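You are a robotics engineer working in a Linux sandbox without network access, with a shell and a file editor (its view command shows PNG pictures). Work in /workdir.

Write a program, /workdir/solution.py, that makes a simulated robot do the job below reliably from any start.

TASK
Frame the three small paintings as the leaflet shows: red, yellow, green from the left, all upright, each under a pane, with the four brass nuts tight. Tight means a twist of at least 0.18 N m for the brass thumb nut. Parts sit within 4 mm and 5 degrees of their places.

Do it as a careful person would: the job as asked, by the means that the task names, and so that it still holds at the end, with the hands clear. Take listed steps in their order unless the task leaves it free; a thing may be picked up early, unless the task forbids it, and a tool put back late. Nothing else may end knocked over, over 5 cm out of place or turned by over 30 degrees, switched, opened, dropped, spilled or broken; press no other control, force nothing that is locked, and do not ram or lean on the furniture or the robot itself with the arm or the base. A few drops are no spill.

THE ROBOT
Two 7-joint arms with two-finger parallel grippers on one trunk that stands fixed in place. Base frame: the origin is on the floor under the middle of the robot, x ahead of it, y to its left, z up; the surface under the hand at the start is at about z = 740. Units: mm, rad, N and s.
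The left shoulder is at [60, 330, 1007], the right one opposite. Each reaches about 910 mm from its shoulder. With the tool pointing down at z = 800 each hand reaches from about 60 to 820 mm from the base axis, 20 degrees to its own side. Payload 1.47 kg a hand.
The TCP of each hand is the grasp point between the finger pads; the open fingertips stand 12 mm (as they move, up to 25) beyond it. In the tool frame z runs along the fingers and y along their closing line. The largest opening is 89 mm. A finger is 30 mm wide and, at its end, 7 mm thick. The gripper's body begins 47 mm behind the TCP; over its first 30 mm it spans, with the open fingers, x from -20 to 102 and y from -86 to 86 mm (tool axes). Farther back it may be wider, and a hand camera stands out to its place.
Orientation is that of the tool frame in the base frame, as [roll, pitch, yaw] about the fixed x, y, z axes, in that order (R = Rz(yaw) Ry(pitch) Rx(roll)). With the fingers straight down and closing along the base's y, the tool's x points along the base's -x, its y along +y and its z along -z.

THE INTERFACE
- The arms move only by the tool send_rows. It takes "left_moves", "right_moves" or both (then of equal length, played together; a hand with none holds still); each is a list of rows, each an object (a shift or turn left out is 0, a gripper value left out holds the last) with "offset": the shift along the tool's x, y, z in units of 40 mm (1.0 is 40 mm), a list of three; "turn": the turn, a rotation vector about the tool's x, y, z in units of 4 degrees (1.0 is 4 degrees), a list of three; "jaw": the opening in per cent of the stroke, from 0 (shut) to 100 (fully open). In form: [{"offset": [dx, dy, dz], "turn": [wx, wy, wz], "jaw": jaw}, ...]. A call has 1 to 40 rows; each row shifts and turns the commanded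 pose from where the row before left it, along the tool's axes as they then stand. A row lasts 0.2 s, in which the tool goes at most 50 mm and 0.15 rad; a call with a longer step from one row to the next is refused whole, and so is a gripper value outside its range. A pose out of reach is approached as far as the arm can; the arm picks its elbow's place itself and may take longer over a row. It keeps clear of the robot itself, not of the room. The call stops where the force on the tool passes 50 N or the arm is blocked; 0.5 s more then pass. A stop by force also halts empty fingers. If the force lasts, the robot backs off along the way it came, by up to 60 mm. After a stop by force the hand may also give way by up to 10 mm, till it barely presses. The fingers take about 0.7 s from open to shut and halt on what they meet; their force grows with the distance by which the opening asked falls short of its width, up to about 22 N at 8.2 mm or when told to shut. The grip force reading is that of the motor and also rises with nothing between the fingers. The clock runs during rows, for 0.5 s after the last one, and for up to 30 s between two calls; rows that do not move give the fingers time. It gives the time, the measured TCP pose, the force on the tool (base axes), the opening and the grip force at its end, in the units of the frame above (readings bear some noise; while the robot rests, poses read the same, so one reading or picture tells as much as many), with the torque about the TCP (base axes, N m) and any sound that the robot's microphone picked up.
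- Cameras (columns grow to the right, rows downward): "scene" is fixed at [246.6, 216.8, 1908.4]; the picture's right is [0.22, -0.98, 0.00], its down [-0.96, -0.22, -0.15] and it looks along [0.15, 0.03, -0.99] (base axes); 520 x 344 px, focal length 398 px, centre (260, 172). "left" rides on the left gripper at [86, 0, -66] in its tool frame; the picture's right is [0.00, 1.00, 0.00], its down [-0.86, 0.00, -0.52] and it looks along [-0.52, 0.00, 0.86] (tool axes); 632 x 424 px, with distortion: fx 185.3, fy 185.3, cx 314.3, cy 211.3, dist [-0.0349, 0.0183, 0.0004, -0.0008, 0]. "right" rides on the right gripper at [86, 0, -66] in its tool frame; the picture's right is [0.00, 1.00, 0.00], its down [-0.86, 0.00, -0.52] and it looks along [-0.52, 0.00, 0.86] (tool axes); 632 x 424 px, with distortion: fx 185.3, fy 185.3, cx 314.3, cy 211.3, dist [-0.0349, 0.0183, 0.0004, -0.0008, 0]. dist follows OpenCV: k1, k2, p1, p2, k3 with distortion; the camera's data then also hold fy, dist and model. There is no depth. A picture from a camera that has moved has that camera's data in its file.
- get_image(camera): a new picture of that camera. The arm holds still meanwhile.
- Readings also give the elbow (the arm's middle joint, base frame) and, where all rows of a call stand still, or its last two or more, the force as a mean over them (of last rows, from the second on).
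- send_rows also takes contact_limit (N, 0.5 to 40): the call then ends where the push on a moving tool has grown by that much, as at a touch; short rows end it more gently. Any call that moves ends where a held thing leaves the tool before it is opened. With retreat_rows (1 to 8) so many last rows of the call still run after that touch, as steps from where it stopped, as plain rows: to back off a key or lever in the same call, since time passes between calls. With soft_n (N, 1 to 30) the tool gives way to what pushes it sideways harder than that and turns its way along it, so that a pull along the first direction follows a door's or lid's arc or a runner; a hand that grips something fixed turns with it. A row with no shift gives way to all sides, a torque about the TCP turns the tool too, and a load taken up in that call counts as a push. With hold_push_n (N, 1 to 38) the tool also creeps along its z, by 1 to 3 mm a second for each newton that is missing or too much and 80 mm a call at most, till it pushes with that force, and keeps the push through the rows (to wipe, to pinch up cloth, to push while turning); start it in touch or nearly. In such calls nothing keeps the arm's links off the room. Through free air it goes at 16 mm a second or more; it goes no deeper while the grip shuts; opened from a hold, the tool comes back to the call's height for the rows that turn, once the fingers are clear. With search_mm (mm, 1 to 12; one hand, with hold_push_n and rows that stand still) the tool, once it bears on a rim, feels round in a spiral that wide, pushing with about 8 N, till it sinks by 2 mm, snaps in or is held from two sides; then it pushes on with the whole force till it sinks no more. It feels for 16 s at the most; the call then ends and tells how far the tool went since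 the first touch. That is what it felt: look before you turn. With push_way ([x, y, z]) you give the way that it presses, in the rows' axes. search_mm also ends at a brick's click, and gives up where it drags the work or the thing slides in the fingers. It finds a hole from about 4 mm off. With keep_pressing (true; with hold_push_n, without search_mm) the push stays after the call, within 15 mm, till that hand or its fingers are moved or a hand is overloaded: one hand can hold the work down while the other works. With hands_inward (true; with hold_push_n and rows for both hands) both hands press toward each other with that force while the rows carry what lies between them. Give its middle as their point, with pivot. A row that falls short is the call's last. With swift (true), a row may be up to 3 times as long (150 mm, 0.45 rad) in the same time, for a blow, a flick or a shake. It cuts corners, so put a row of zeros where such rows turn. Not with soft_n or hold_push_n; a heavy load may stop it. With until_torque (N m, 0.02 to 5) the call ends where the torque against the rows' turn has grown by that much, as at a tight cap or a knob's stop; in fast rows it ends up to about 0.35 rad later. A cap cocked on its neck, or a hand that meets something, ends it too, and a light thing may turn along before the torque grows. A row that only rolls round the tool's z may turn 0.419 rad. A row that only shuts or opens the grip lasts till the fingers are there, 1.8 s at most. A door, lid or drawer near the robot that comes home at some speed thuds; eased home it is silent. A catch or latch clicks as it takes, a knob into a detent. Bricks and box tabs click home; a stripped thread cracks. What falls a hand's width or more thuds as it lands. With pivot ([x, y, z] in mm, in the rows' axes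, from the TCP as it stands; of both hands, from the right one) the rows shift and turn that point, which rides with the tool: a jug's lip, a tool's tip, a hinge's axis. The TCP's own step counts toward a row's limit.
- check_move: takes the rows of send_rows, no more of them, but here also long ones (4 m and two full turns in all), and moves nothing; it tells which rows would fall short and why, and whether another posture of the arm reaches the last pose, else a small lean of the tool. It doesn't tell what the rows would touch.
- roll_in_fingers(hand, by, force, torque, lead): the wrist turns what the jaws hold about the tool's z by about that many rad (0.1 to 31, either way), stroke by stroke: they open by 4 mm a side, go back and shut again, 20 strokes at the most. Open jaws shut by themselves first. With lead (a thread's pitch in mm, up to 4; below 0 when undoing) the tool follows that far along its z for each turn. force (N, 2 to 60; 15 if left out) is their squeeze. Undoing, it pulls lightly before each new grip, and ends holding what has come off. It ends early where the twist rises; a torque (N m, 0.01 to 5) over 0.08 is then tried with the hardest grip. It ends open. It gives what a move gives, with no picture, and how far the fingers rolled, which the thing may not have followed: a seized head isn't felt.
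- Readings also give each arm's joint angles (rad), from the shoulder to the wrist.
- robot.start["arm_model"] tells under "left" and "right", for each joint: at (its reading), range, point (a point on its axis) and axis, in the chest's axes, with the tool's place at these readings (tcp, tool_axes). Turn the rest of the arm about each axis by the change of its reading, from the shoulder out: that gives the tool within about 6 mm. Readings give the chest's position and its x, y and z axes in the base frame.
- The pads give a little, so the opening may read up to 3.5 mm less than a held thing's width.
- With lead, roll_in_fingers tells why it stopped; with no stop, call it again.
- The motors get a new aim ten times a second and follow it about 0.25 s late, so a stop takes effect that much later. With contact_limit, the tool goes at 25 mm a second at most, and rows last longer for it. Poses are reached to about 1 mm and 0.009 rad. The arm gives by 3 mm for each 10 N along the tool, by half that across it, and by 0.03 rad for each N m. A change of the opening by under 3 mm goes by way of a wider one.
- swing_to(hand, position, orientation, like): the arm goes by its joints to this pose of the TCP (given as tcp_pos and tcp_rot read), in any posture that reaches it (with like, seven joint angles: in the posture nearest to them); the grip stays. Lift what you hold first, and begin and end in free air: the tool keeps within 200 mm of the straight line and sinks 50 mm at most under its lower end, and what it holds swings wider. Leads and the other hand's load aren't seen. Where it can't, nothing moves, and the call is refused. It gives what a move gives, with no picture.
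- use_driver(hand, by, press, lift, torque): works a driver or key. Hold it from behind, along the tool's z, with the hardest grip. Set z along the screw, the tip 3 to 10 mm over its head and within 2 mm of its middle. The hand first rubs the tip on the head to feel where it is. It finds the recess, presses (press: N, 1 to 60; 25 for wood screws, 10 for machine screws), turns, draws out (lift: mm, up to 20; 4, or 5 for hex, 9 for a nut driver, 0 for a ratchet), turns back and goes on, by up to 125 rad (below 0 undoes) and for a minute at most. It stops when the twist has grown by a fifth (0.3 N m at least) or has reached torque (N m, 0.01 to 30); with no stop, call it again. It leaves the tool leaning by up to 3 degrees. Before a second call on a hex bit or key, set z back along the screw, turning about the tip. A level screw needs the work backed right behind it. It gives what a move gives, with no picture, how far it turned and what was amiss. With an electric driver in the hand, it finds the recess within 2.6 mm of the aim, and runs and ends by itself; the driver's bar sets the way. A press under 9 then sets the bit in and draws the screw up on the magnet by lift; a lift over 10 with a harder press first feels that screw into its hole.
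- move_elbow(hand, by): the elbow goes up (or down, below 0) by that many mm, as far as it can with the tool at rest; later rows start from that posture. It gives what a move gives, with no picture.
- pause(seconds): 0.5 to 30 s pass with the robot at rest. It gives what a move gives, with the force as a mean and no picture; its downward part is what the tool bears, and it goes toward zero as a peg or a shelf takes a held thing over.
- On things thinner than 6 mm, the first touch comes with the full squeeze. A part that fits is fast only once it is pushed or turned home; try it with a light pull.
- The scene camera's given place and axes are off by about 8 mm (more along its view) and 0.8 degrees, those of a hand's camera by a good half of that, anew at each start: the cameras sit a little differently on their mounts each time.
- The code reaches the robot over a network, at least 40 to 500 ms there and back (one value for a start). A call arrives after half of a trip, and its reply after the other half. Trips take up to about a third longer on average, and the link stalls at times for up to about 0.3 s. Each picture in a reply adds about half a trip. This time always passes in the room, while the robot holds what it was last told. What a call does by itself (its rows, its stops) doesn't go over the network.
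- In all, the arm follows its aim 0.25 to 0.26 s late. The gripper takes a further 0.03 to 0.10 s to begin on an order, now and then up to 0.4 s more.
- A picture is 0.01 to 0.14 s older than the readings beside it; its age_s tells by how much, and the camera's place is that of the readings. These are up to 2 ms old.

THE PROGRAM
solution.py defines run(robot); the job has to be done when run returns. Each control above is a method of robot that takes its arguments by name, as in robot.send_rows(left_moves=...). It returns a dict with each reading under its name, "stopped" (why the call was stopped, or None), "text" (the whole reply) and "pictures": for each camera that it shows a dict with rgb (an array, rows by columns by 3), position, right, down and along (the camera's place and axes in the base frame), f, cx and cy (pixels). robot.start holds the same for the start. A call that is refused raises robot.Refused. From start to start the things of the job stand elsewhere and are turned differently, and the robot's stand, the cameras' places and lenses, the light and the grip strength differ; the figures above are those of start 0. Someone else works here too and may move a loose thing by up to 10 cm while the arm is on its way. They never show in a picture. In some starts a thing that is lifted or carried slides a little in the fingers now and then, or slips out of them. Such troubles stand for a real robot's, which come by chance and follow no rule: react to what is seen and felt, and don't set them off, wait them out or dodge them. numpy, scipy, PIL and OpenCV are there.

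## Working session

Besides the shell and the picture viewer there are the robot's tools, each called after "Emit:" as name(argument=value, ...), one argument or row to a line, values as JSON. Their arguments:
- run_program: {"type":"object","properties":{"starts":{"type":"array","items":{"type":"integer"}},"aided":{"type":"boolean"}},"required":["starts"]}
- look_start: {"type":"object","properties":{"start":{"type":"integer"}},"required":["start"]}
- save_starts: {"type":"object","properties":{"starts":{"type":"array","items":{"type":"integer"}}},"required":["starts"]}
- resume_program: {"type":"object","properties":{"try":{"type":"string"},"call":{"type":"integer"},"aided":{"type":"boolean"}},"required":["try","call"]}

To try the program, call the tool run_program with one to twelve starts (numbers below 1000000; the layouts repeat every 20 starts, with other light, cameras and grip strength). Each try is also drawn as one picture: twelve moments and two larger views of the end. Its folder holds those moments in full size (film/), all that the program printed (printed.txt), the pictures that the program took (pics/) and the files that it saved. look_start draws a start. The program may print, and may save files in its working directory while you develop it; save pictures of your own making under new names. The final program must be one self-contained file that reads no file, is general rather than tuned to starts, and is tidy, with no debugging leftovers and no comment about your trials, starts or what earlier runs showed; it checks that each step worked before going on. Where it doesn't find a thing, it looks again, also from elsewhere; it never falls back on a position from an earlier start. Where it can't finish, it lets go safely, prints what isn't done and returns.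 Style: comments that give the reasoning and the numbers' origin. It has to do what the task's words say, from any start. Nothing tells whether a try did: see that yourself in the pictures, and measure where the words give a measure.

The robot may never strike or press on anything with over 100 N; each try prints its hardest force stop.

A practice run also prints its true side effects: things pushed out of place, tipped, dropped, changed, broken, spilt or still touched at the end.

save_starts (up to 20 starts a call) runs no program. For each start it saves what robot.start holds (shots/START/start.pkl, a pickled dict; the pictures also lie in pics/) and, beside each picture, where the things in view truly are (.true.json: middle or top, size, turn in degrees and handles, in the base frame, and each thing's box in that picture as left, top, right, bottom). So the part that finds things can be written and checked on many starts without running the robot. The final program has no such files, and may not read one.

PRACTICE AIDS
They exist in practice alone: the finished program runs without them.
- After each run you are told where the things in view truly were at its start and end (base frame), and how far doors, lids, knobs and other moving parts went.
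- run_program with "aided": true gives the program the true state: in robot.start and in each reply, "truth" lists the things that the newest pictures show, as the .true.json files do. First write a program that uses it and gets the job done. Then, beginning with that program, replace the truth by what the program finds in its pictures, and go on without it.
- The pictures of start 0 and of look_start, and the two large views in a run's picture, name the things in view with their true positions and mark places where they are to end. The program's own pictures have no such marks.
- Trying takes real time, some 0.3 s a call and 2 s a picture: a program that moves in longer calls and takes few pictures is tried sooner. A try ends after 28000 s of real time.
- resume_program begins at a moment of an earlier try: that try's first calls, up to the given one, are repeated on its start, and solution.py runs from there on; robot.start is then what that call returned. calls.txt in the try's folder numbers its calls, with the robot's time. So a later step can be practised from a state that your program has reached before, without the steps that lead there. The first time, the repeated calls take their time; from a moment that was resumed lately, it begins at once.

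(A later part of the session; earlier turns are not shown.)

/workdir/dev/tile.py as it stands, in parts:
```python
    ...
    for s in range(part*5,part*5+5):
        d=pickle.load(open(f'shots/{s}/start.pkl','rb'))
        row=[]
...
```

```bash
cd /workdir; cut -c1-420 runs/004_start0/printed.txt | head -130 | sed 's/^left //'
```

```text
go [520, 200, 900] t 1.6 pos [520.2 202.7 901.2] err [0.2 2.7 1.2] [0.02 0.17 0.09] w 88.7 F [0.6, -0.6, 0.4] None
pause t 2.8 pos [519.9 202.7 901.2] err [-0.1  2.7  1.2] [0.02 0.   0.03] w 88.7 F [-0.1, 0.3, 0.0] None
pause t 3.9 pos [519.9 202.7 901.1] err [-0.1  2.7  1.1] [0.02 0.   0.03] w 88.7 F [0.7, -0.7, 0.3] None
still t 4.8 pos [519.9 202.7 901.1] err [-0.1  2.7  1.1] [0.02 0.   0.03] w 88.7 F [-0.2, 0.7, 0.1] None
still t 5.8 pos [519.9 202.7 901.1] err [-0.1  2.7  1.1] [0.02 0.   0.03] w 88.7 F [-0.3, 0.4, -0.5] None
pause t 6.9 pos [519.9 202.7 901.1] err [-0.1  2.7  1.1] [0.02 0.   0.03] w 88.7 F [-0.3, -0.3, -0.4] None
go [420, 250, 850] t 8.4 pos [419.2 250.3 850.7] err [-0.8  0.3  0.7] [0.02 0.   0.09] w 88.7 F [0.5, 0.0, -0.8] None
pause t 9.5 pos [419.2 250.3 850.6] err [-0.8  0.3  0.6] [0.02 0.   0.03] w 88.7 F [-0.9, -1.3, -0.7] None
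still t 10.5 pos [419.2 250.3 850.7] err [-0.8  0.3  0.7] [0.02 0.   0.03] w 88.7 F [0.5, -0.3, 0.4] None
pause t 11.6 pos [419.2 250.3 850.6] err [-0.8  0.3  0.6] [0.02 0.   0.03] w 88.7 F [-0.2, 0.1, 0.1] None
go [420.5, 250, 850] t 12.4 pos [420.1 250.4 850.6] err [-0.4  0.4  0.6] [0.02 0.   0.03] w 88.7 F [1.1, 0.3, 0.0] None
go [421.0, 250, 850] t 13.2 pos [420.3 249.9 849.5] err [-0.7 -0.1 -0.5] [0.02 0.   0.09] w 88.7 F [-0.2, 0.4, 0.8] None
go [421.5, 250, 850] t 13.9 pos [421.4 250.2 849.9] err [-0.1  0.2 -0.1] [0.02 0.   0.09] w 88.7 F [0.7, -0.3, -0.2] None
go [422.0, 250, 850] t 14.7 pos [421.3 250.2 849.9] err [-0.7  0.2 -0.1] [0.02 0.   0.03] w 88.7 F [0.1, -0.3, 0.7] None
go [421.5, 250, 850] t 15.5 pos [421.4 250.2 849.9] err [-0.1  0.2 -0.1] [0.02 0.   0.03] w 88.7 F [0.1, 0.7, 0.0] None
go [421.0, 250, 850] t 16.3 pos [421.3 250.1 849.9] err [ 0.3  0.1 -0.1] [0.02 0.   0.03] w 88.7 F [-0.2, 0.9, 0.4] None
go [420.5, 250, 850] t 17.0 pos [420.3 249.9 850.1] err [-0.2 -0.1  0.1] [0.02 0.   0.03] w 88.7 F [0.4, 0.5, -0.5] None
go [420.0, 250, 850] t 17.8 pos [420.4 250.  850.1] err [0.4 0.  0.1] [0.02 0.   0.03] w 88.7 F [0.6, 0.3, -0.2] None
go [400, 280, 850] t 21.0 pos [400.1 280.  849.5] err [ 0.1  0.  -0.5] [ 0.   -0.21  0.22] w 88.7 F [-0.7, 0.2, 0.2] None
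pause t 22.1 pos [400.1 280.  849.5] err [ 0.1  0.  -0.5] [-0.   -0.09 -0.01] w 88.7 F [-0.2, 0.2, 0.5] None
still t 23.1 pos [400.1 280.  849.5] err [ 0.1  0.  -0.5] [-0.   -0.09 -0.01] w 88.7 F [-1.1, 0.8, 0.3] None
go [400, 280, 790] t 24.1 pos [401.4 278.6 790.1] err [ 1.4 -1.4  0.1] [ 0.11  0.03 -0.01] w 88.7 F [0.8, -0.9, -0.3] None
pause t 25.1 pos [401.3 278.6 790.3] err [ 1.3 -1.4  0.3] [-0.   -0.09 -0.01] w 88.7 F [0.2, -0.1, 0.3] None
still t 26.1 pos [401.3 278.6 790.3] err [ 1.3 -1.4  0.3] [-0.   -0.09 -0.01] w 88.7 F [-0.2, 0.2, 1.1] None
go [300, 280, 785] t 27.3 pos [299.1 279.6 783.8] err [-0.9 -0.4 -1.2] [ 0.11 -0.32 -0.01] w 88.7 F [-0.1, -0.9, 0.6] None
still t 28.1 pos [299.5 279.5 783.8] err [-0.5 -0.5 -1.2] [ 0.   -0.09  0.1 ] w 88.7 F [-0.1, 0.8, 0.2] None
go [300, 280, 745] t 32.3 pos [300.5 280.1 752.1] err [0.5 0.1 7.1] [-0.   -0.21 -0.01] w 88.7 F [0.5, -0.1, -0.5] stopped in row 18 (left hand): the force on the tool changed by as much as was asked; the commanded pose now lies on the row's line, as far along as the tool got
clock: 32.3
left_tcp_pos: [300.5, 280.1, 752.1]
left_tcp_rot: [-3.138, 0.0, -1.571]
left_wrist_force: [0.5, -0.1, -0.5]
left_torque: [-0.03, 0.0, -0.01]
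left_width: 88.7
left_gripper_force: 0.1
left_joint angles: [0.356, -0.192, -0.194, 3.039, -0.133, 0.29, -1.278]
left_elbow: [58.9, 339.3, 1302.9]
right_tcp_pos: [419.4, -196.1, 1085.2]
right_tcp_rot: [-3.142, 0.0, 3.141]
right_wrist_force: [0.3, -1.2, 0.1]
right_torque: [-0.03, -0.01, -0.01]
right_width: 88.7
right_gripper_force: 0.0
right_joint angles: [1.415, -0.52, -0.803, 2.011, -0.367, 1.513, -2.436]
right_elbow: [80.8, -447.9, 1280.1]
joints allow a turn about the tool's z of: [2.443, -4.712]
chest position: [-0.1, 0.0, 1007.0]
chest axes: [[1.0, 0.0, 0.0], [0.0, 1.0, 0.0], [0.0, 0.0, 1.0]]
stopped in row 18 (left hand): the force on the tool changed by as much as was asked; the commanded pose now lies on the row's line, as far along as the tool got
pause t 33.4 pos [300.5 280.1 752.1] err [0.5 0.1 7.1] [ 0.   -0.21  0.1 ] w 88.7 F [0.5, -0.5, -0.4] None
still t 34.3 pos [300.5 280.1 752.1] err [0. 0. 0.] [ 0.   -0.21  0.1 ] w 88.7 F [-0.6, -0.5, 1.2] None
go [300, 280, 785] t 35.1 pos [298.5 278.4 786.1] err [-1.5 -1.6  1.1] [-0.   -0.32 -0.01] w 88.7 F [0.5, 0.1, 0.1] None
still t 36.1 pos [298.6 278.3 786.1] err [-1.4 -1.7  1.1] [-0.   -0.21 -0.01] w 70.9 F [-0.9, 0.1, 0.2] None
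go [300, 280, 745] t 39.8 pos [300.3 279.4 758.2] err [ 0.3 -0.6 13.2] [-0.   -0.32 -0.01] w 70.9 F [0.3, 0.0, 1.7] stopped in row 15 (left hand): the force on the tool changed by as much as was asked; the commanded pose now lies on the row's line, as far along as the tool got

pause t 40.8 pos [300.5 279.4 758.3] err [ 0.5 -0.6 13.3] [-0.   -0.32 -0.01] w 70.9 F [-0.5, -0.7, 0.2] None
still t 41.8 pos [300.5 279.4 758.3] err [0. 0. 0.] [-0.   -0.32 -0.01] w 70.9 F [-0.3, 0.3, 0.7] None
go [300, 280, 785] t 42.6 pos [299.8 281.7 784.2] err [-0.2  1.7 -0.8] [-0.   -0.32 -0.01] w 70.9 F [-0.4, -0.1, 0.0] None
still t 43.6 pos [299.9 281.7 784.1] err [-0.1  1.7 -0.9] [-0.   -0.32 -0.01] w 52.8 F [0.0, -0.5, 0.5] None
go [300, 280, 745] t 46.9 pos [299.7 279.9 762. ] err [-0.3 -0.1 17. ] [ 0.   -0.32  0.1 ] w 52.8 F [0.1, 0.9, -0.3] stopped in row 13 (left hand): the force on the tool changed by as much as was asked; the commanded pose now lies on the row's line, as far along as the tool got

pause t 48.0 pos [299.7 279.9 762. ] err [-0.3 -0.1 17. ] [-0.   -0.32 -0.01] w 52.8 F [-0.8, 0.0, 0.2] None
still t 49.0 pos [299.7 279.9 762. ] err [0. 0. 0.] [-0.   -0.32 -0.01] w 52.8 F [-0.1, 0.2, 0.1] None
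go [300, 280, 785] t 49.8 pos [299.  280.1 785.3] err [-1.   0.1  0.3] [-0.   -0.32 -0.01] w 52.8 F [-0.1, 0.7, -0.4] None
still t 50.8 pos [298.8 279.6 785.9] err [-1.2 -0.4  0.9] [-0.11  0.21 -0.01] w 39.7 F [0.0, 0.6, 0.7] None
go [300, 280, 745] t 53.9 pos [300.  280.1 764.3] err [ 0.   0.1 19.3] [-0.11  0.21  0.1 ] w 39.7 F [0.1, 1.5, 0.3] stopped in row 13 (left hand): the force on the tool changed by as much as was asked; the commanded pose now lies on the row's line, as far along as the tool got

pause t 54.9 pos [299.5 280.  764.4] err [-0.5  0.  19.4] [-0.11  0.21 -0.01] w 39.7 F [0.8, 0.5, 0.3] None
still t 55.9 pos [299.5 280.  764.4] err [0. 0. 0.] [-0.11  0.21 -0.01] w 39.7 F [-0.4, -1.0, -1.0] None
go [300, 280, 785] t 56.7 pos [300.  280.2 784.6] err [ 0.   0.2 -0.4] [-0.11  0.09 -0.01] w 39.7 F [-0.6, 0.2, -0.1] None
still t 57.7 pos [300.1 280.1 784.6] err [ 0.1  0.1 -0.4] [-0.11  0.09 -0.01] w 23.9 F [-0.1, -0.6, -0.1] None
go [300, 280, 745] t 60.6 pos [300.2 280.5 765.3] err [ 0.2  0.5 20.3] [-0.11  0.09 -0.01] w 23.9 F [0.4, -0.2, 0.9] stopped in row 12 (left hand): the force on the tool changed by as much as was asked; the commanded pose now lies on the row's line, as far along as the tool got

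pause t 61.7 pos [301.2 280.7 765.1] err [ 1.2  0.7 20.1] [-0.11  0.09 -0.01] w 23.9 F [-0.1, -0.8, -0.1] None
still t 62.7 pos [301.2 280.7 765.1] err [0. 0. 0.] [-0.11  0.09 -0.01] w 23.9 F [-0.1, -0.1, 0.5] None
go [300, 280, 785] t 63.5 pos [298.  280.1 785.6] err [-2.   0.1  0.6] [-0.11  0.02 -0.01] w 23.9 F [0.2, -0.2, 1.2] None
still t 64.4 pos [298.3 280.  785.7] err [-1.7  0.   0.7] [-0.11  0.09 -0.01] w 7.8 F [0.3, -0.8, -0.1] None
go [300, 280, 745] t 67.4 pos [299.3 279.5 765.1] err [-0.7 -0.5 20.1] [-0.11  0.09 -0.01] w 7.8 F [0.1, -0.5, 0.3] stopped in row 12 (left hand): the force on the tool changed by as much as was asked; the commanded pose now lies on the row's line, as far along as the tool got

pause t 68.5 pos [299.4 279.5 765.2] err [-0.6 -0.5 20.2] [-0.11  0.09 -0.01] w 7.8 F [-0.4, -0.1, 0.0] None
still t 69.5 pos [299.3 279.5 765.2] err [-0.1  0.   0. ] [-0.11  0.09 -0.01] w 7.8 F [0.1, 0.6, -0.5] None
go [300, 280, 785] t 70.3 pos [298.6 279.8 784.5] err [-1.4 -0.2 -0.5] [-0.11  0.02 -0.01] w 7.8 F [0.3, 1.3, -1.0] None
still t 71.3 pos [298.8 279.8 784.8] err [-1.2 -0.2 -0.2] [-0.11  0.02 -0.01] w 0.1 F [0.2, -0.7, 0.0] None
go [300, 280, 745] t 74.3 pos [300.3 279.4 764.5] err [ 0.3 -0.6 19.5] [-0.11  0.02 -0.01] w 0.1 F [0.9, -1.1, 1.3] stopped in row 12 (left hand): the force on the tool changed by as much as was asked; the commanded pose now lies on the row's line, as far along as the tool got

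pause t 75.4 pos [299.4 279.3 764.5] err [-0.6 -0.7 19.5] [-0.11  0.02 -0.01] w 0.1 F [0.1, -0.5, 0.9] None
still t 76.4 pos [299.4 279.3 764.5] err [0. 0. 0.] [-0.11  0.02 -0.01] w 0.1 F [0.0, 0.2, -0.5] None
go [300, 280, 900] t 77.8 pos [302.2 279.6 901.5] err [ 2.2 -0.4  1.5] [ 0.17 -0.09 -0.07] w 88.6 F [-0.4, 0.2, -0.1] None
still t 78.8 pos [302.9 279.5 901.5] err [ 2.9 -0.5  1.5] [ 0.17  0.02 -0.07] w 88.6 F [-0.1, -0.9, 0.9] None
680 90 {'stopped': None, 'text': 'every row is in reach', 'every row is in reach': '', 'pictures': {}}
680 180 {'stopped': None, 'text': 'every row is in reach', 'every row is in reach': '', 'pictures': {}}
680 270 {'stopped': None, 'text': 'every row is in reach', 'every row is in reach': '', 'pictures': {}}
700 90 {'stopped': None, 'text': 'every row is in reach', 'every row is in reach': '', 'pictures': {}}
700 180 {'stopped': None, 'text': 'every row is in reach', 'every row is in reach': '', 'pictures': {}}
700 270 {'stopped': None, 'text': 'every row is in reach', 'every row is in reach': '', 'pictures': {}}
710 90 {'stopped': None, 'text': 'every row is in reach', 'every row is in reach': '', 'pictures': {}}
710 180 {'stopped': None, 'text': 'every row is in reach', 'every row is in reach': '', 'pictures': {}}
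710 270 {'stopped': None, 'text': 'every row is in reach', 'every row is in reach': '', 'pictures': {}}
720 90 {'stopped': None, 'text': 'every row is in reach', 'every row is in reach': '', 'pictures': {}}
720 180 {'stopped': None, 'text': 'every row is in reach', 'every row is in reach': '', 'pictures': {}}
720 270 {'stopped': None, 'text': 'every row is in reach', 'every row is in reach': '', 'pictures': {}}
730 90 {'stopped': None, 'text': 'left hand would fall short: row 1 (row 1: the arm is stretched; short by 7.0 mm and 0.0 rad; no clear posture reaches the last pose from here; it does with the tool turned by [0.0, -0.262, 0.0] rad about the base axes)', 'left hand would fall short': 'row 1 (row 1: the arm is stretched; short by 7.0 mm and 0.0 rad; no clear posture reaches the last pose from here; it does with the to
730 180 {'stopped': None, 'text': 'left hand would fall short: row 1 (row 1: the arm is stretched; short by 7.0 mm and 0.017 rad; no clear posture reaches the last pose from here; it does with the tool turned by [0.0, -0.262, 0.0] rad about the base axes)', 'left hand would fall short': 'row 1 (row 1: the arm is stretched; short by 7.0 mm and 0.017 rad; no clear posture reaches the last pose from here; it does with t
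730 270 {'stopped': None, 'text': 'left hand would fall short: row 1 (row 1: the arm is stretched; short by 7.0 mm and 0.035 rad; no clear posture reaches the last pose from here; it does with the tool turned by [0.0, -0.262, 0.0] rad about the base axes)', 'left hand would fall short': 'row 1 (row 1: the arm is stretched; short by 7.0 mm and 0.035 rad; no clear posture reaches the last pose from here; it does with t
750 90 {'stopped': None, 'text': 'left hand would fall short: row 1 (row 1: the arm is stretched; short by 28.0 mm and 0.0 rad; no clear posture reaches the last pose from here; it does with the tool turned by [0.0, -0.524, 0.0] rad about the base axes)', 'left hand would fall short': 'row 1 (row 1: the arm is stretched; short by 28.0 mm and 0.0 rad; no clear posture reaches the last pose from here; it does with the 
750 180 {'stopped': None, 'text': 'left hand would fall short: row 1 (row 1: the arm is stretched; short by 28.0 mm and 0.087 rad; no clear posture reaches the last pose from here; it does with the tool turned by [0.367, -0.367, 0.0] rad about the base axes)', 'left hand would fall short': 'row 1 (row 1: the arm is stretched; short by 28.0 mm and 0.087 rad; no clear posture reaches the last pose from here; it does wi
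750 270 {'stopped': None, 'text': 'left hand would fall short: row 1 (row 1: the arm is stretched; short by 28.0 mm and 0.157 rad; no clear posture reaches the last pose from here; it does with the tool turned by [0.367, -0.367, 0.0] rad about the base axes)', 'left hand would fall short': 'row 1 (row 1: the arm is stretched; short by 28.0 mm and 0.157 rad; no clear posture reaches the last pose from here; it does wi
go [500, 500, 900] t 82.5 pos [501.9 502.2 900.1] err [1.9 2.2 0.1] [ 0.11  0.09 -0.13] w 88.6 F [0.5, -0.1, 0.1] None
go [700, 620, 850] t 84.4 pos [700.9 621.1 849. ] err [ 0.9  1.1 -1. ] [ 0.11  0.21 -0.01] w 88.6 F [0.8, 0.5, -0.3] None
pause t 85.5 pos [700.9 621.  849.4] err [ 0.9  1.  -0.6] [ 0.17  0.03 -0.13] w 88.6 F [-0.5, -0.3, -0.3] None
go [710, 620, 790] t 86.7 pos [711.2 620.3 789.7] err [ 1.2  0.3 -0.3] [ 0.17  0.09 -0.13] w 88.6 F [0.3, 0.7, -0.1] None
pause t 87.7 pos [711.3 620.2 790. ] err [1.3 0.2 0. ] [ 0.17  0.03 -0.13] w 88.6 F [0.2, 0.4, 0.5] None
clock: 87.7
left_tcp_pos: [711.3, 620.2, 790.0]
left_tcp_rot: [3.141, 0.003, -1.573]
left_wrist_force: [0.2, 0.4, 0.5]
left_mean force: [-0.09, -0.19, 0.14]
left_torque: [0.03, 0.0, 0.02]
left_width: 88.6
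left_gripper_force: 0.0
left_joint angles: [-0.265, 1.173, -0.386, 0.768, 0.37, 1.25, -2.114]
left_elbow: [334.1, 423.9, 1074.6]
right_tcp_pos: [419.4, -196.1, 1085.2]
right_tcp_rot: [-3.142, 0.0, 3.141]
right_wrist_force: [-0.3, 0.6, 0.1]
right_mean force: [0.11, 0.06, -0.21]
right_torque: [0.0, 0.0, 0.02]
right_width: 88.7
right_gripper_force: 0.1
right_joint angles: [1.414, -0.52, -0.803, 2.011, -0.367, 1.513, -2.436]
right_elbow: [81.9, -446.2, 1278.1]
```

```bash
cd /workdir
python3 - <<'E'
import pickle, numpy as np, cv2
ims=[]
for s in range(5,20):
    d=pickle.load(open(f'shots/{s}/start.pkl','rb'))
    im=np.ascontiguousarray(d['pictures']['left']['rgb'][::-1,::-1,::-1][130:400])
    cv2.putText(im,f'{s}',(5,20),0,0.7,(0,0,255),2)
    ims.append(im)
    print(s,[ (c,p['f'],p['cx'],p['cy'],p['rgb'].shape[:2],list(p.get('dist',[]))[:2]) for c,p in d['pictures'].items()][1:], d['pictures']['scene']['position'], d['left_tcp_pos'], d['right_tcp_pos'])
cv2.imwrite('view/t.png',np.vstack([np.hstack(ims[i*3:i*3+3]) for i in range(5)]))
E
```

```text
5 [('right', 185.3, 314.3, 211.3, (424, 632), [np.float64(-0.0349), np.float64(0.0183)]), ('left', 185.3, 314.3, 211.3, (424, 632), [np.float64(-0.0349), np.float64(0.0183)])] [ 311.1  164.8 1890.8] [423.5, 186.8, 1032.5] [391.3, -246.6, 1051.8]
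6 [('right', 185.3, 314.3, 211.3, (424, 632), [np.float64(-0.0349), np.float64(0.0183)]), ('left', 185.3, 314.3, 211.3, (424, 632), [np.float64(-0.0349), np.float64(0.0183)])] [ 172.3  314.6 1892.5] [440.4, 142.1, 1040.2] [434.7, -159.5, 1061.0]
7 [('right', 185.3, 314.3, 211.3, (424, 632), [np.float64(-0.0349), np.float64(0.0183)]), ('left', 185.3, 314.3, 211.3, (424, 632), [np.float64(-0.0349), np.float64(0.0183)])] [ 289.5   77.8 1919.3] [510.9, 93.3, 992.9] [449.7, -345.8, 1056.5]
8 [('right', 185.3, 314.3, 211.3, (424, 632), [np.float64(-0.0349), np.float64(0.0183)]), ('left', 185.3, 314.3, 211.3, (424, 632), [np.float64(-0.0349), np.float64(0.0183)])] [ 116.6   94.1 2262.8] [408.6, 217.0, 1093.9] [416.5, -202.2, 1071.0]
9 [('right', 185.3, 314.3, 211.3, (424, 632), [np.float64(-0.0349), np.float64(0.0183)]), ('left', 185.3, 314.3, 211.3, (424, 632), [np.float64(-0.0349), np.float64(0.0183)])] [ -43.7  351.  2193.9] [435.7, 156.0, 996.3] [407.5, -219.3, 1026.2]
10 [('right', 185.3, 314.3, 211.3, (424, 632), [np.float64(-0.0349), np.float64(0.0183)]), ('left', 185.3, 314.3, 211.3, (424, 632), [np.float64(-0.0349), np.float64(0.0183)])] [ 357.6  102.  1865.3] [390.4, 30.9, 1065.0] [384.7, -257.5, 1094.3]
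11 [('right', 185.3, 314.3, 211.3, (424, 632), [np.float64(-0.0349), np.float64(0.0183)]), ('left', 185.3, 314.3, 211.3, (424, 632), [np.float64(-0.0349), np.float64(0.0183)])] [ 403.  -240.5 1830.6] [444.0, 210.2, 1008.2] [419.3, -195.7, 1009.5]
12 [('right', 185.3, 314.3, 211.3, (424, 632), [np.float64(-0.0349), np.float64(0.0183)]), ('left', 185.3, 314.3, 211.3, (424, 632), [np.float64(-0.0349), np.float64(0.0183)])] [ 240.5  472.7 1870.7] [418.2, 264.9, 1032.4] [452.9, -95.3, 1053.4]
13 [('right', 185.3, 314.3, 211.3, (424, 632), [np.float64(-0.0349), np.float64(0.0183)]), ('left', 185.3, 314.3, 211.3, (424, 632), [np.float64(-0.0349), np.float64(0.0183)])] [ 163.1   96.6 1870.5] [419.5, 195.2, 1087.5] [428.6, -174.9, 1056.2]
14 [('right', 185.3, 314.3, 211.3, (424, 632), [np.float64(-0.0349), np.float64(0.0183)]), ('left', 185.3, 314.3, 211.3, (424, 632), [np.float64(-0.0349), np.float64(0.0183)])] [  40.5  399.1 2139.4] [444.6, 127.9, 1042.1] [421.4, -191.2, 1085.7]
15 [('right', 185.3, 314.3, 211.3, (424, 632), [np.float64(-0.0349), np.float64(0.0183)]), ('left', 185.3, 314.3, 211.3, (424, 632), [np.float64(-0.0349), np.float64(0.0183)])] [ 364.3  274.8 1879.9] [414.3, 206.2, 1031.7] [437.6, -150.4, 1012.0]
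16 [('right', 185.3, 314.3, 211.3, (424, 632), [np.float64(-0.0349), np.float64(0.0183)]), ('left', 185.3, 314.3, 211.3, (424, 632), [np.float64(-0.0349), np.float64(0.0183)])] [ 156.6   56.6 1910.5] [429.9, 171.5, 1058.7] [401.7, -229.9, 1058.0]
17 [('right', 185.3, 314.3, 211.3, (424, 632), [np.float64(-0.0349), np.float64(0.0183)]), ('left', 185.3, 314.3, 211.3, (424, 632), [np.float64(-0.0349), np.float64(0.0183)])] [ 171.6  200.2 1911.4] [444.0, 130.5, 1010.3] [410.6, -213.0, 1030.7]
18 [('right', 185.3, 314.3, 211.3, (424, 632), [np.float64(-0.0349), np.float64(0.0183)]), ('left', 185.3, 314.3, 211.3, (424, 632), [np.float64(-0.0349), np.float64(0.0183)])] [ 215.4  132.8 1914.1] [428.4, 175.4, 1063.0] [421.8, -190.3, 1061.3]
19 [('right', 185.3, 314.3, 211.3, (424, 632), [np.float64(-0.0349), np.float64(0.0183)]), ('left', 185.3, 314.3, 211.3, (424, 632), [np.float64(-0.0349), np.float64(0.0183)])] [ 296.4  237.8 1926.7] [423.9, 185.2, 1084.0] [425.7, -181.7, 1065.9]
```

View /workdir/view/t.png

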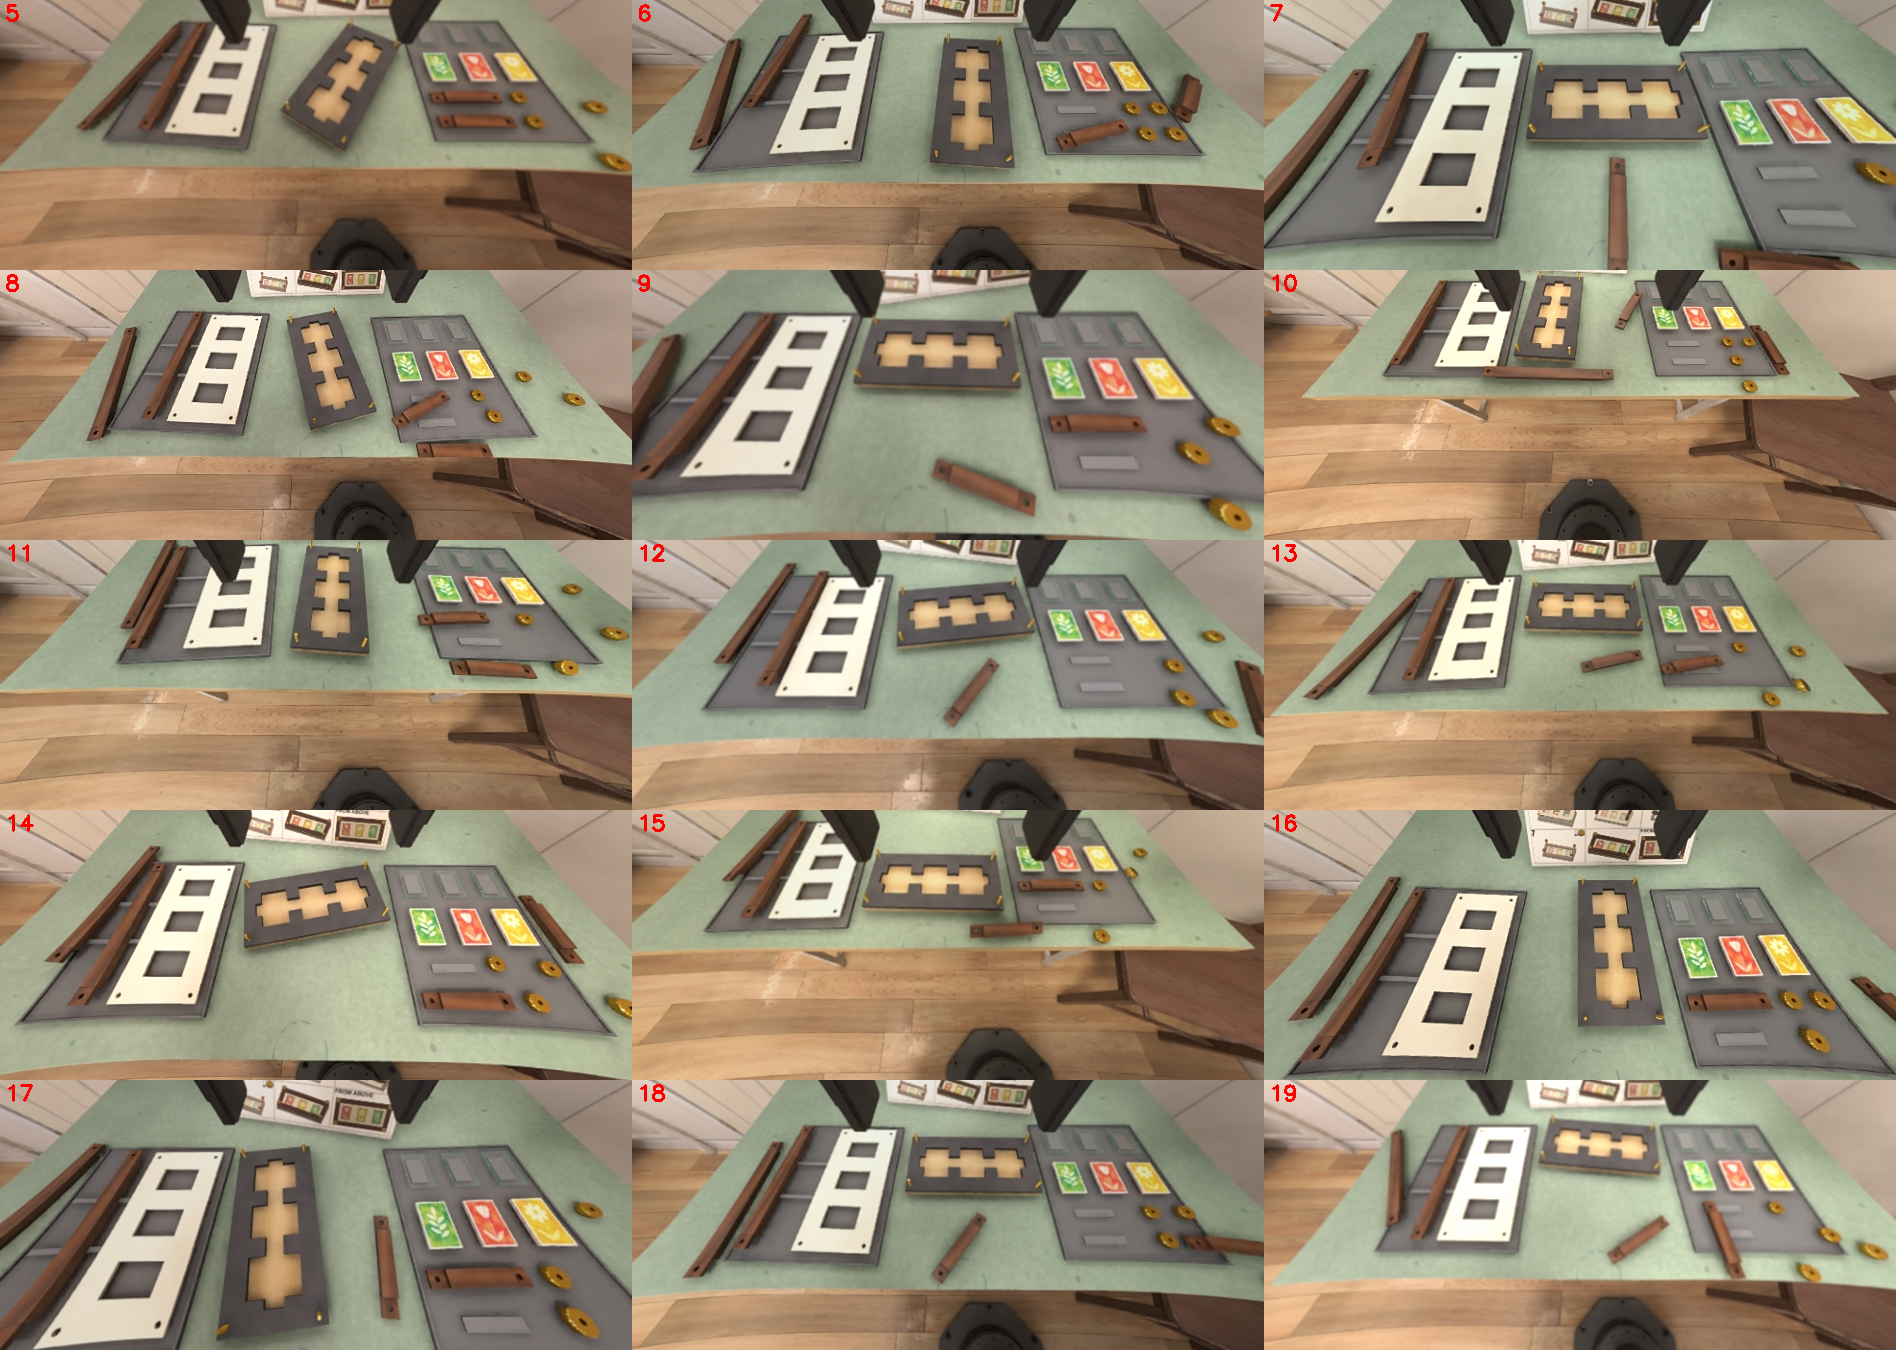

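```bash
cd /workdir; cat > solution.py <<'E'
import numpy as np, pickle
from scipy.spatial.transform import Rotation as Rot
np.set_printoptions(precision=2,suppress=True)
def down(yaw_deg=0, pitch=0, roll=0):
    return (Rot.from_euler('z',yaw_deg,degrees=True)*Rot.from_euler('y',pitch,degrees=True)*Rot.from_euler('x',roll,degrees=True)*Rot.from_euler('xyz',[np.pi,0,np.pi])).as_matrix()

class Arm:
    def __init__(s,robot,side):
        s.r=robot; s.side=side; s.last=robot.start
        s.cp,s.cR=s.pose(); s.yaw=0.; s.pitch=0.; s.roll=0.
        s.sh=np.array([60,330 if side=='left' else -330])
    def pose(s):
        return np.array(s.last[s.side+'_tcp_pos']), Rot.from_euler('xyz',s.last[s.side+'_tcp_rot']).as_matrix()
    def go(s,p,yaw,pitch=0,roll=0,jaw=None,step=40,**kw):
        p=np.array(p,float); p0=s.cp; a0=np.array([s.yaw,s.pitch,s.roll]); a1=np.array([yaw,pitch,roll],float)
        n=int(max(1,np.ceil(np.linalg.norm(p-p0)/step),np.ceil(np.linalg.norm(a1-a0)/7)))
        rows=[]; Rc=s.cR
        for i in range(n):
            Rn=down(*(a0+(a1-a0)*(i+1)/n))
            row={'offset':list(Rc.T@(p-p0)/n/40),'turn':list(np.degrees(Rot.from_matrix(Rc.T@Rn).as_rotvec())/4)}
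            if jaw is not None: row['jaw']=jaw
            rows.append(row); Rc=Rn
        rows+=[{'offset':[0,0,0]}]*2
        for i in range(0,len(rows),40):
            s.last=s.r.send_rows(**{s.side+'_moves':rows[i:i+40]},**kw)
        s.cp,s.cR=p,Rc; s.yaw,s.pitch,s.roll=a1
        q,R=s.pose()
        print(s.side,p,a1,'err',q-p,np.degrees(Rot.from_matrix(R@s.cR.T).as_rotvec()),s.last[s.side+'_joint angles'],s.last['stopped'])

def run(robot):
    L=Arm(robot,'left'); R=Arm(robot,'right')
    shots=[]; T={}
    for t in robot.start['truth']: T.setdefault(t['name'],[]).append(t)
    def view(a,name,c,yaw,z,pitch=0,roll=0,off=30,jaw=None):
        Rm=down(yaw,pitch,roll)
        c=np.array(c,float)
        p=c-Rm@np.array([off,0,(z-c[2])])
        a.go(p,yaw,pitch,roll,jaw=jaw)
        r=robot.get_image(camera=a.side)
        shots.append(dict(name=name,side=a.side,pic=r['pictures'][a.side],truth=r['truth'],read={k:v for k,v in a.last.items() if k not in('pictures','truth')}))
    m=T['window mount'][0]['centre']; f=T['frame back'][0]['centre']; red=T['red painting'][0]['centre']
    view(L,'mount',m,30,900); view(L,'mount',m,90,860,pitch=20); view(L,'mount',m,135,900,roll=20); view(L,'mount',m,180,860); view(L,'mount',m,225,900,roll=-20);view(L,'mount',m,270,860,pitch=-15)
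    for t in T['long frame rail']:
        view(L,'long',t['centre'],270,880); view(L,'long',t['centre'],180,830); view(L,'long',t['centre'],90,850)
    view(L,'frame',f,90,860); view(L,'frame',f,40,900); view(L,'frame',f,150,880); view(L,'frame',f,200,850); view(L,'frame',f,270,860)
    for jaw in (60,27,0,100): view(L,'jaw',m,270,880,jaw=jaw)
    L.go([350,450,1000],180)
    view(R,'paint',red,-30,880); view(R,'paint',red,-90,850,pitch=20); view(R,'paint',red,-135,880,roll=20); view(R,'paint',red,-180,840); view(R,'paint',red,-225,880,roll=-20);view(R,'paint',red,-270,850,pitch=-15)
    for t in T['acrylic pane']:
        c=np.array(t['centre']); c[0]=min(c[0],700)
        view(R,'pane',c,-180,820,off=0)
    view(R,'pane',c,-90,830,off=30)
    for t in T['brass thumb nut']:
        view(R,'nut',t['centre'],-90,820,off=40); view(R,'nut',t['centre'],-180,800,off=0)
    for t in T['short frame rail']:
        if t['centre'][1]<100:
            view(R,'short',t['centre'],-90,830); view(R,'short',t['centre'],-180,830); view(R,'short',t['centre'],-250,830)
    pickle.dump(shots,open('shots.pkl','wb'))
E
```

```text
(no output)
```

Emit:
run_program(
  starts=[0],
  aided=true,
)

```text
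start 0: the program ran to its end; ended at 147 s after 91 calls; force stops 0; side effects: none; picture: runs/005_start0/film.png
truly, at the start (base frame, mm): frame back middle [494.0, 169.0, 765.0], turned -175.0 degrees; red painting middle [490.0, -120.0, 757.0], turned -91.0 degrees; acrylic pane middle [596.0, -34.0, 756.0], turned -91.0 degrees; yellow painting middle [490.0, -207.0, 757.0], turned -91.0 degrees; acrylic pane middle [595.0, -121.0, 756.0], turned -91.0 degrees; green painting middle [491.0, -33.0, 757.0], turned -91.0 degrees; acrylic pane middle [595.0, -208.0, 756.0], turned -91.0 degrees; window mount middle [484.0, 445.0, 756.0], turned 3.0 degrees; short frame rail middle [312.0, -13.0, 753.0], turned 97.0 degrees; long frame rail middle [470.0, 679.0, 747.0], turned 2.0 degrees; short frame rail middle [396.0, -289.0, 747.0], turned 2.0 degrees; long frame rail middle [415.0, 582.0, 760.0], turned 6.0 degrees; brass thumb nut middle [401.0, -145.0, 753.0], turned -78.0 degrees; brass thumb nut middle [411.0, -226.0, 753.0], turned 89.0 degrees; brass thumb nut middle [361.0, -204.0, 753.0], turned -68.0 degrees; brass thumb nut middle [293.0, -302.0, 747.0], turned 44.0 degrees
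truly, at the end (base frame, mm): frame back middle [494.0, 169.0, 765.0], turned -175.0 degrees; red painting middle [490.0, -120.0, 757.0], turned -91.0 degrees; acrylic pane middle [596.0, -34.0, 756.0], turned -91.0 degrees; yellow painting middle [490.0, -207.0, 757.0], turned -91.0 degrees; acrylic pane middle [595.0, -121.0, 756.0], turned -91.0 degrees; green painting middle [491.0, -33.0, 757.0], turned -91.0 degrees; acrylic pane middle [595.0, -208.0, 756.0], turned -91.0 degrees; window mount middle [484.0, 445.0, 756.0], turned 3.0 degrees; short frame rail middle [312.0, -13.0, 753.0], turned 97.0 degrees; long frame rail middle [470.0, 679.0, 747.0], turned 2.0 degrees; short frame rail middle [396.0, -289.0, 747.0], turned 2.0 degrees; long frame rail middle [415.0, 582.0, 760.0], turned 6.0 degrees; brass thumb nut middle [401.0, -145.0, 753.0], turned -78.0 degrees; brass thumb nut middle [411.0, -226.0, 753.0], turned 89.0 degrees; brass thumb nut middle [361.0, -204.0, 753.0], turned -68.0 degrees; brass thumb nut middle [293.0, -302.0, 747.0], turned 44.0 degrees
 [ 0.1 -0.   0.5] [ 0.09  0.17 -0.  ] [1.241, 0.97, -1.058, 1.522, 0.89, 1.187, 0.019] None
right [ 595. -121.  820.] [-180.    0.    0.] err [-0.4 -1.6  0.2] [ 0.09  0.17 -0.11] [1.23, 0.894, -1.11, 1.721, 0.888, 1.122, -0.162] None
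right [ 595. -208.  820.] [-180.    0.    0.] err [ 0.  -1.8  0.3] [ 0.09  0.17 -0.  ] [1.162, 0.845, -1.148, 1.838, 0.885, 1.084, -0.333] None
right [ 595. -238.  830.] [-90.   0.   0.] err [0.1 0.3 1. ] [-0.11 -0.03 -0.22] [0.997, 0.639, -0.949, 1.881, 0.632, 0.956, -1.813] None
right [ 401. -185.  820.] [-90.   0.   0.] err [-0.6  0.1  0.8] [-0.11 -0.03 -0.27] [2.227, 0.253, -1.792, 2.576, 0.405, 0.665, -1.464] None
right [ 401. -145.  800.] [-180.    0.    0.] err [0.1 0.  0.8] [-0.03  0.17  0.17] [1.995, 0.586, -1.466, 2.477, 0.864, 0.812, -0.136] None
right [ 411. -266.  820.] [-90.   0.   0.] err [-0.1 -0.3  1.4] [ 0.   -0.09  0.01] [2.176, 0.264, -1.958, 2.623, 0.405, 0.658, -1.691] None
right [ 411. -226.  800.] [-180.    0.    0.] err [ 0.4 -0.9  1.1] [-0.02  0.    0.  ] [1.908, 0.508, -1.56, 2.564, 0.799, 0.745, -0.297] None
right [ 361. -244.  820.] [-90.   0.   0.] err [-0.1 -0.8  0.3] [ 0.    0.02 -0.1 ] [2.491, 0.428, -2.136, 2.758, 0.571, 0.705, -1.712] None
right [ 361. -204.  800.] [-180.    0.    0.] err [0.5 0.  0.2] [-0.09  0.   -0.11] [2.224, 0.611, -1.723, 2.684, 0.909, 0.799, -0.262] None
right [ 293. -342.  820.] [-90.   0.   0.] err [ 0.1 -1.1  0.2] [ 0.17  0.03 -0.22] [2.58, 0.698, -2.492, 3.014, 0.576, 0.805, -2.026] None
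right [ 293. -302.  800.] [-180.    0.    0.] err [ 0.2 -0.8  0.6] [ 0.21 -0.11 -0.06] [2.436, 0.806, -2.08, 2.99, 0.953, 0.888, -0.536] None
right [312. -43. 830.] [-90.   0.   0.] err [0.2 1.3 1.4] [0.17 0.02 0.07] [2.531, 0.461, -1.667, 2.503, 0.667, 0.803, -1.216] None
right [282. -13. 830.] [-180.    0.    0.] err [-0.1 -0.3  1. ] [-0.09 -0.23  0.17] [2.553, 0.829, -1.639, 2.445, 0.997, 1.059, 0.232] None
right [301.74  15.19 830.  ] [-250.    0.    0.] err [-0.44 -0.79  0.9 ] [ 0.01 -0.03  0.1 ] [2.41, 1.044, -1.604, 2.307, 1.147, 1.248, 1.384] None
right [ 396. -319.  830.] [-90.   0.   0.] err [-0.1  0.8  1.3] [-0.17 -0.03  0.13] [2.25, 0.342, -2.169, 2.683, 0.436, 0.707, -1.861] None
right [ 366. -289.  830.] [-180.    0.    0.] err [ 0.7 -0.3  0.5] [-0.21 -0.    0.29] [2.169, 0.672, -1.963, 2.73, 0.82, 0.899, -0.482] None
right [ 385.74 -260.81  830.  ] [-250.    0.    0.] err [-0.04 -0.89  0.6 ] [-0.29  0.11  0.1 ] [2.011, 0.899, -1.789, 2.621, 1.028, 1.096, 0.667] None
```

```bash
cd /workdir; cat > dev/cam0.py <<'E'
import numpy as np, cv2, pickle
from scipy.spatial.transform import Rotation as Rot
from scipy.optimize import least_squares
np.set_printoptions(precision=3,suppress=True,linewidth=160)
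def campose(p,d=np.zeros(6)):
    R=np.array([p['right'],p['down'],p['along']]).T
    u,_,vt=np.linalg.svd(R); R=u@vt
    return R@Rot.from_rotvec(d[:3]).as_matrix(), np.array(p['position'])+R@d[3:6]
def proj(p,X,d=np.zeros(6)):
    R,t=campose(p,d); Y=(X-t)@R
    x,y=Y[...,0]/Y[...,2],Y[...,1]/Y[...,2]; k1,k2,p1,p2,k3=p['dist']
    r2=x*x+y*y; g=1+k1*r2+k2*r2*r2
    xd=x*g+2*p1*x*y+p2*(r2+2*x*x); yd=y*g+p1*(r2+2*y*y)+2*p2*x*y
    f=p['f']+(d[6] if len(d)>6 else 0)
    return np.stack([f*xd+p['cx']+(d[7] if len(d)>7 else 0),f*yd+p['cy']+(d[8] if len(d)>7 else 0)],-1)
def rectify(p,c,yaw,z,w,h,s=4,d=np.zeros(6)):
    xs=(np.arange(int(w*s))+.5)/s-w/2; ys=-((np.arange(int(h*s))+.5)/s-h/2)
    X,Y=np.meshgrid(xs,ys); cs,sn=np.cos(yaw),np.sin(yaw)
    P=np.stack([c[0]+cs*X-sn*Y,c[1]+sn*X+cs*Y,X*0+z],-1)
    uv=proj(p,P,d).astype(np.float32)
    return cv2.remap(p['rgb'],uv[...,0],uv[...,1],cv2.INTER_CUBIC)
E
python3 - <<'E'
import sys; sys.path.insert(0,'dev')
from cam0 import *
S=pickle.load(open('runs/005_start0/shots.pkl','rb'))
for side in ('left','right'):
    o=[];a=[]
    for s in S:
        if s['side']!=side: continue
        R=Rot.from_euler('xyz',s['read'][side+'_tcp_rot']).as_matrix(); t=np.array(s['read'][side+'_tcp_pos'])
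        Rc,tc=campose(s['pic'])
        o.append(R.T@(tc-t)); a.append(np.degrees(Rot.from_matrix(R.T@Rc).as_euler('xyz')))
    print(side,np.mean(o,0),np.std(o,0),np.mean(a,0),np.std(a,0))
print([(i,s['name']) for i,s in enumerate(S)])
ims=[rectify(s['pic'],[484,445],np.radians(3),758,320,170,2) for s in S[:6]]
cv2.imwrite('view/t.png',np.vstack([np.hstack(ims[:2]),np.hstack(ims[2:4]),np.hstack(ims[4:])])[:,:,::-1])
E
```

```text
left [ 86.164   0.13  -66.417] [0.931 0.768 0.23 ] [-31.128  -0.004  90.061] [0.034 0.043 0.044]
right [ 86.565  -0.114 -66.354] [0.274 0.355 0.179] [-31.128  -0.006  90.065] [0.039 0.041 0.037]
[(0, 'mount'), (1, 'mount'), (2, 'mount'), (3, 'mount'), (4, 'mount'), (5, 'mount'), (6, 'long'), (7, 'long'), (8, 'long'), (9, 'long'), (10, 'long'), (11, 'long'), (12, 'frame'), (13, 'frame'), (14, 'frame'), (15, 'frame'), (16, 'frame'), (17, 'jaw'), (18, 'jaw'), (19, 'jaw'), (20, 'jaw'), (21, 'paint'), (22, 'paint'), (23, 'paint'), (24, 'paint'), (25, 'paint'), (26, 'paint'), (27, 'pane'), (28, 'pane'), (29, 'pane'), (30, 'pane'), (31, 'nut'), (32, 'nut'), (33, 'nut'), (34, 'nut'), (35, 'nut'), (36, 'nut'), (37, 'nut'), (38, 'nut'), (39, 'short'), (40, 'short'), (41, 'short'), (42, 'short'), (43, 'short'), (44, 'short')]
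```

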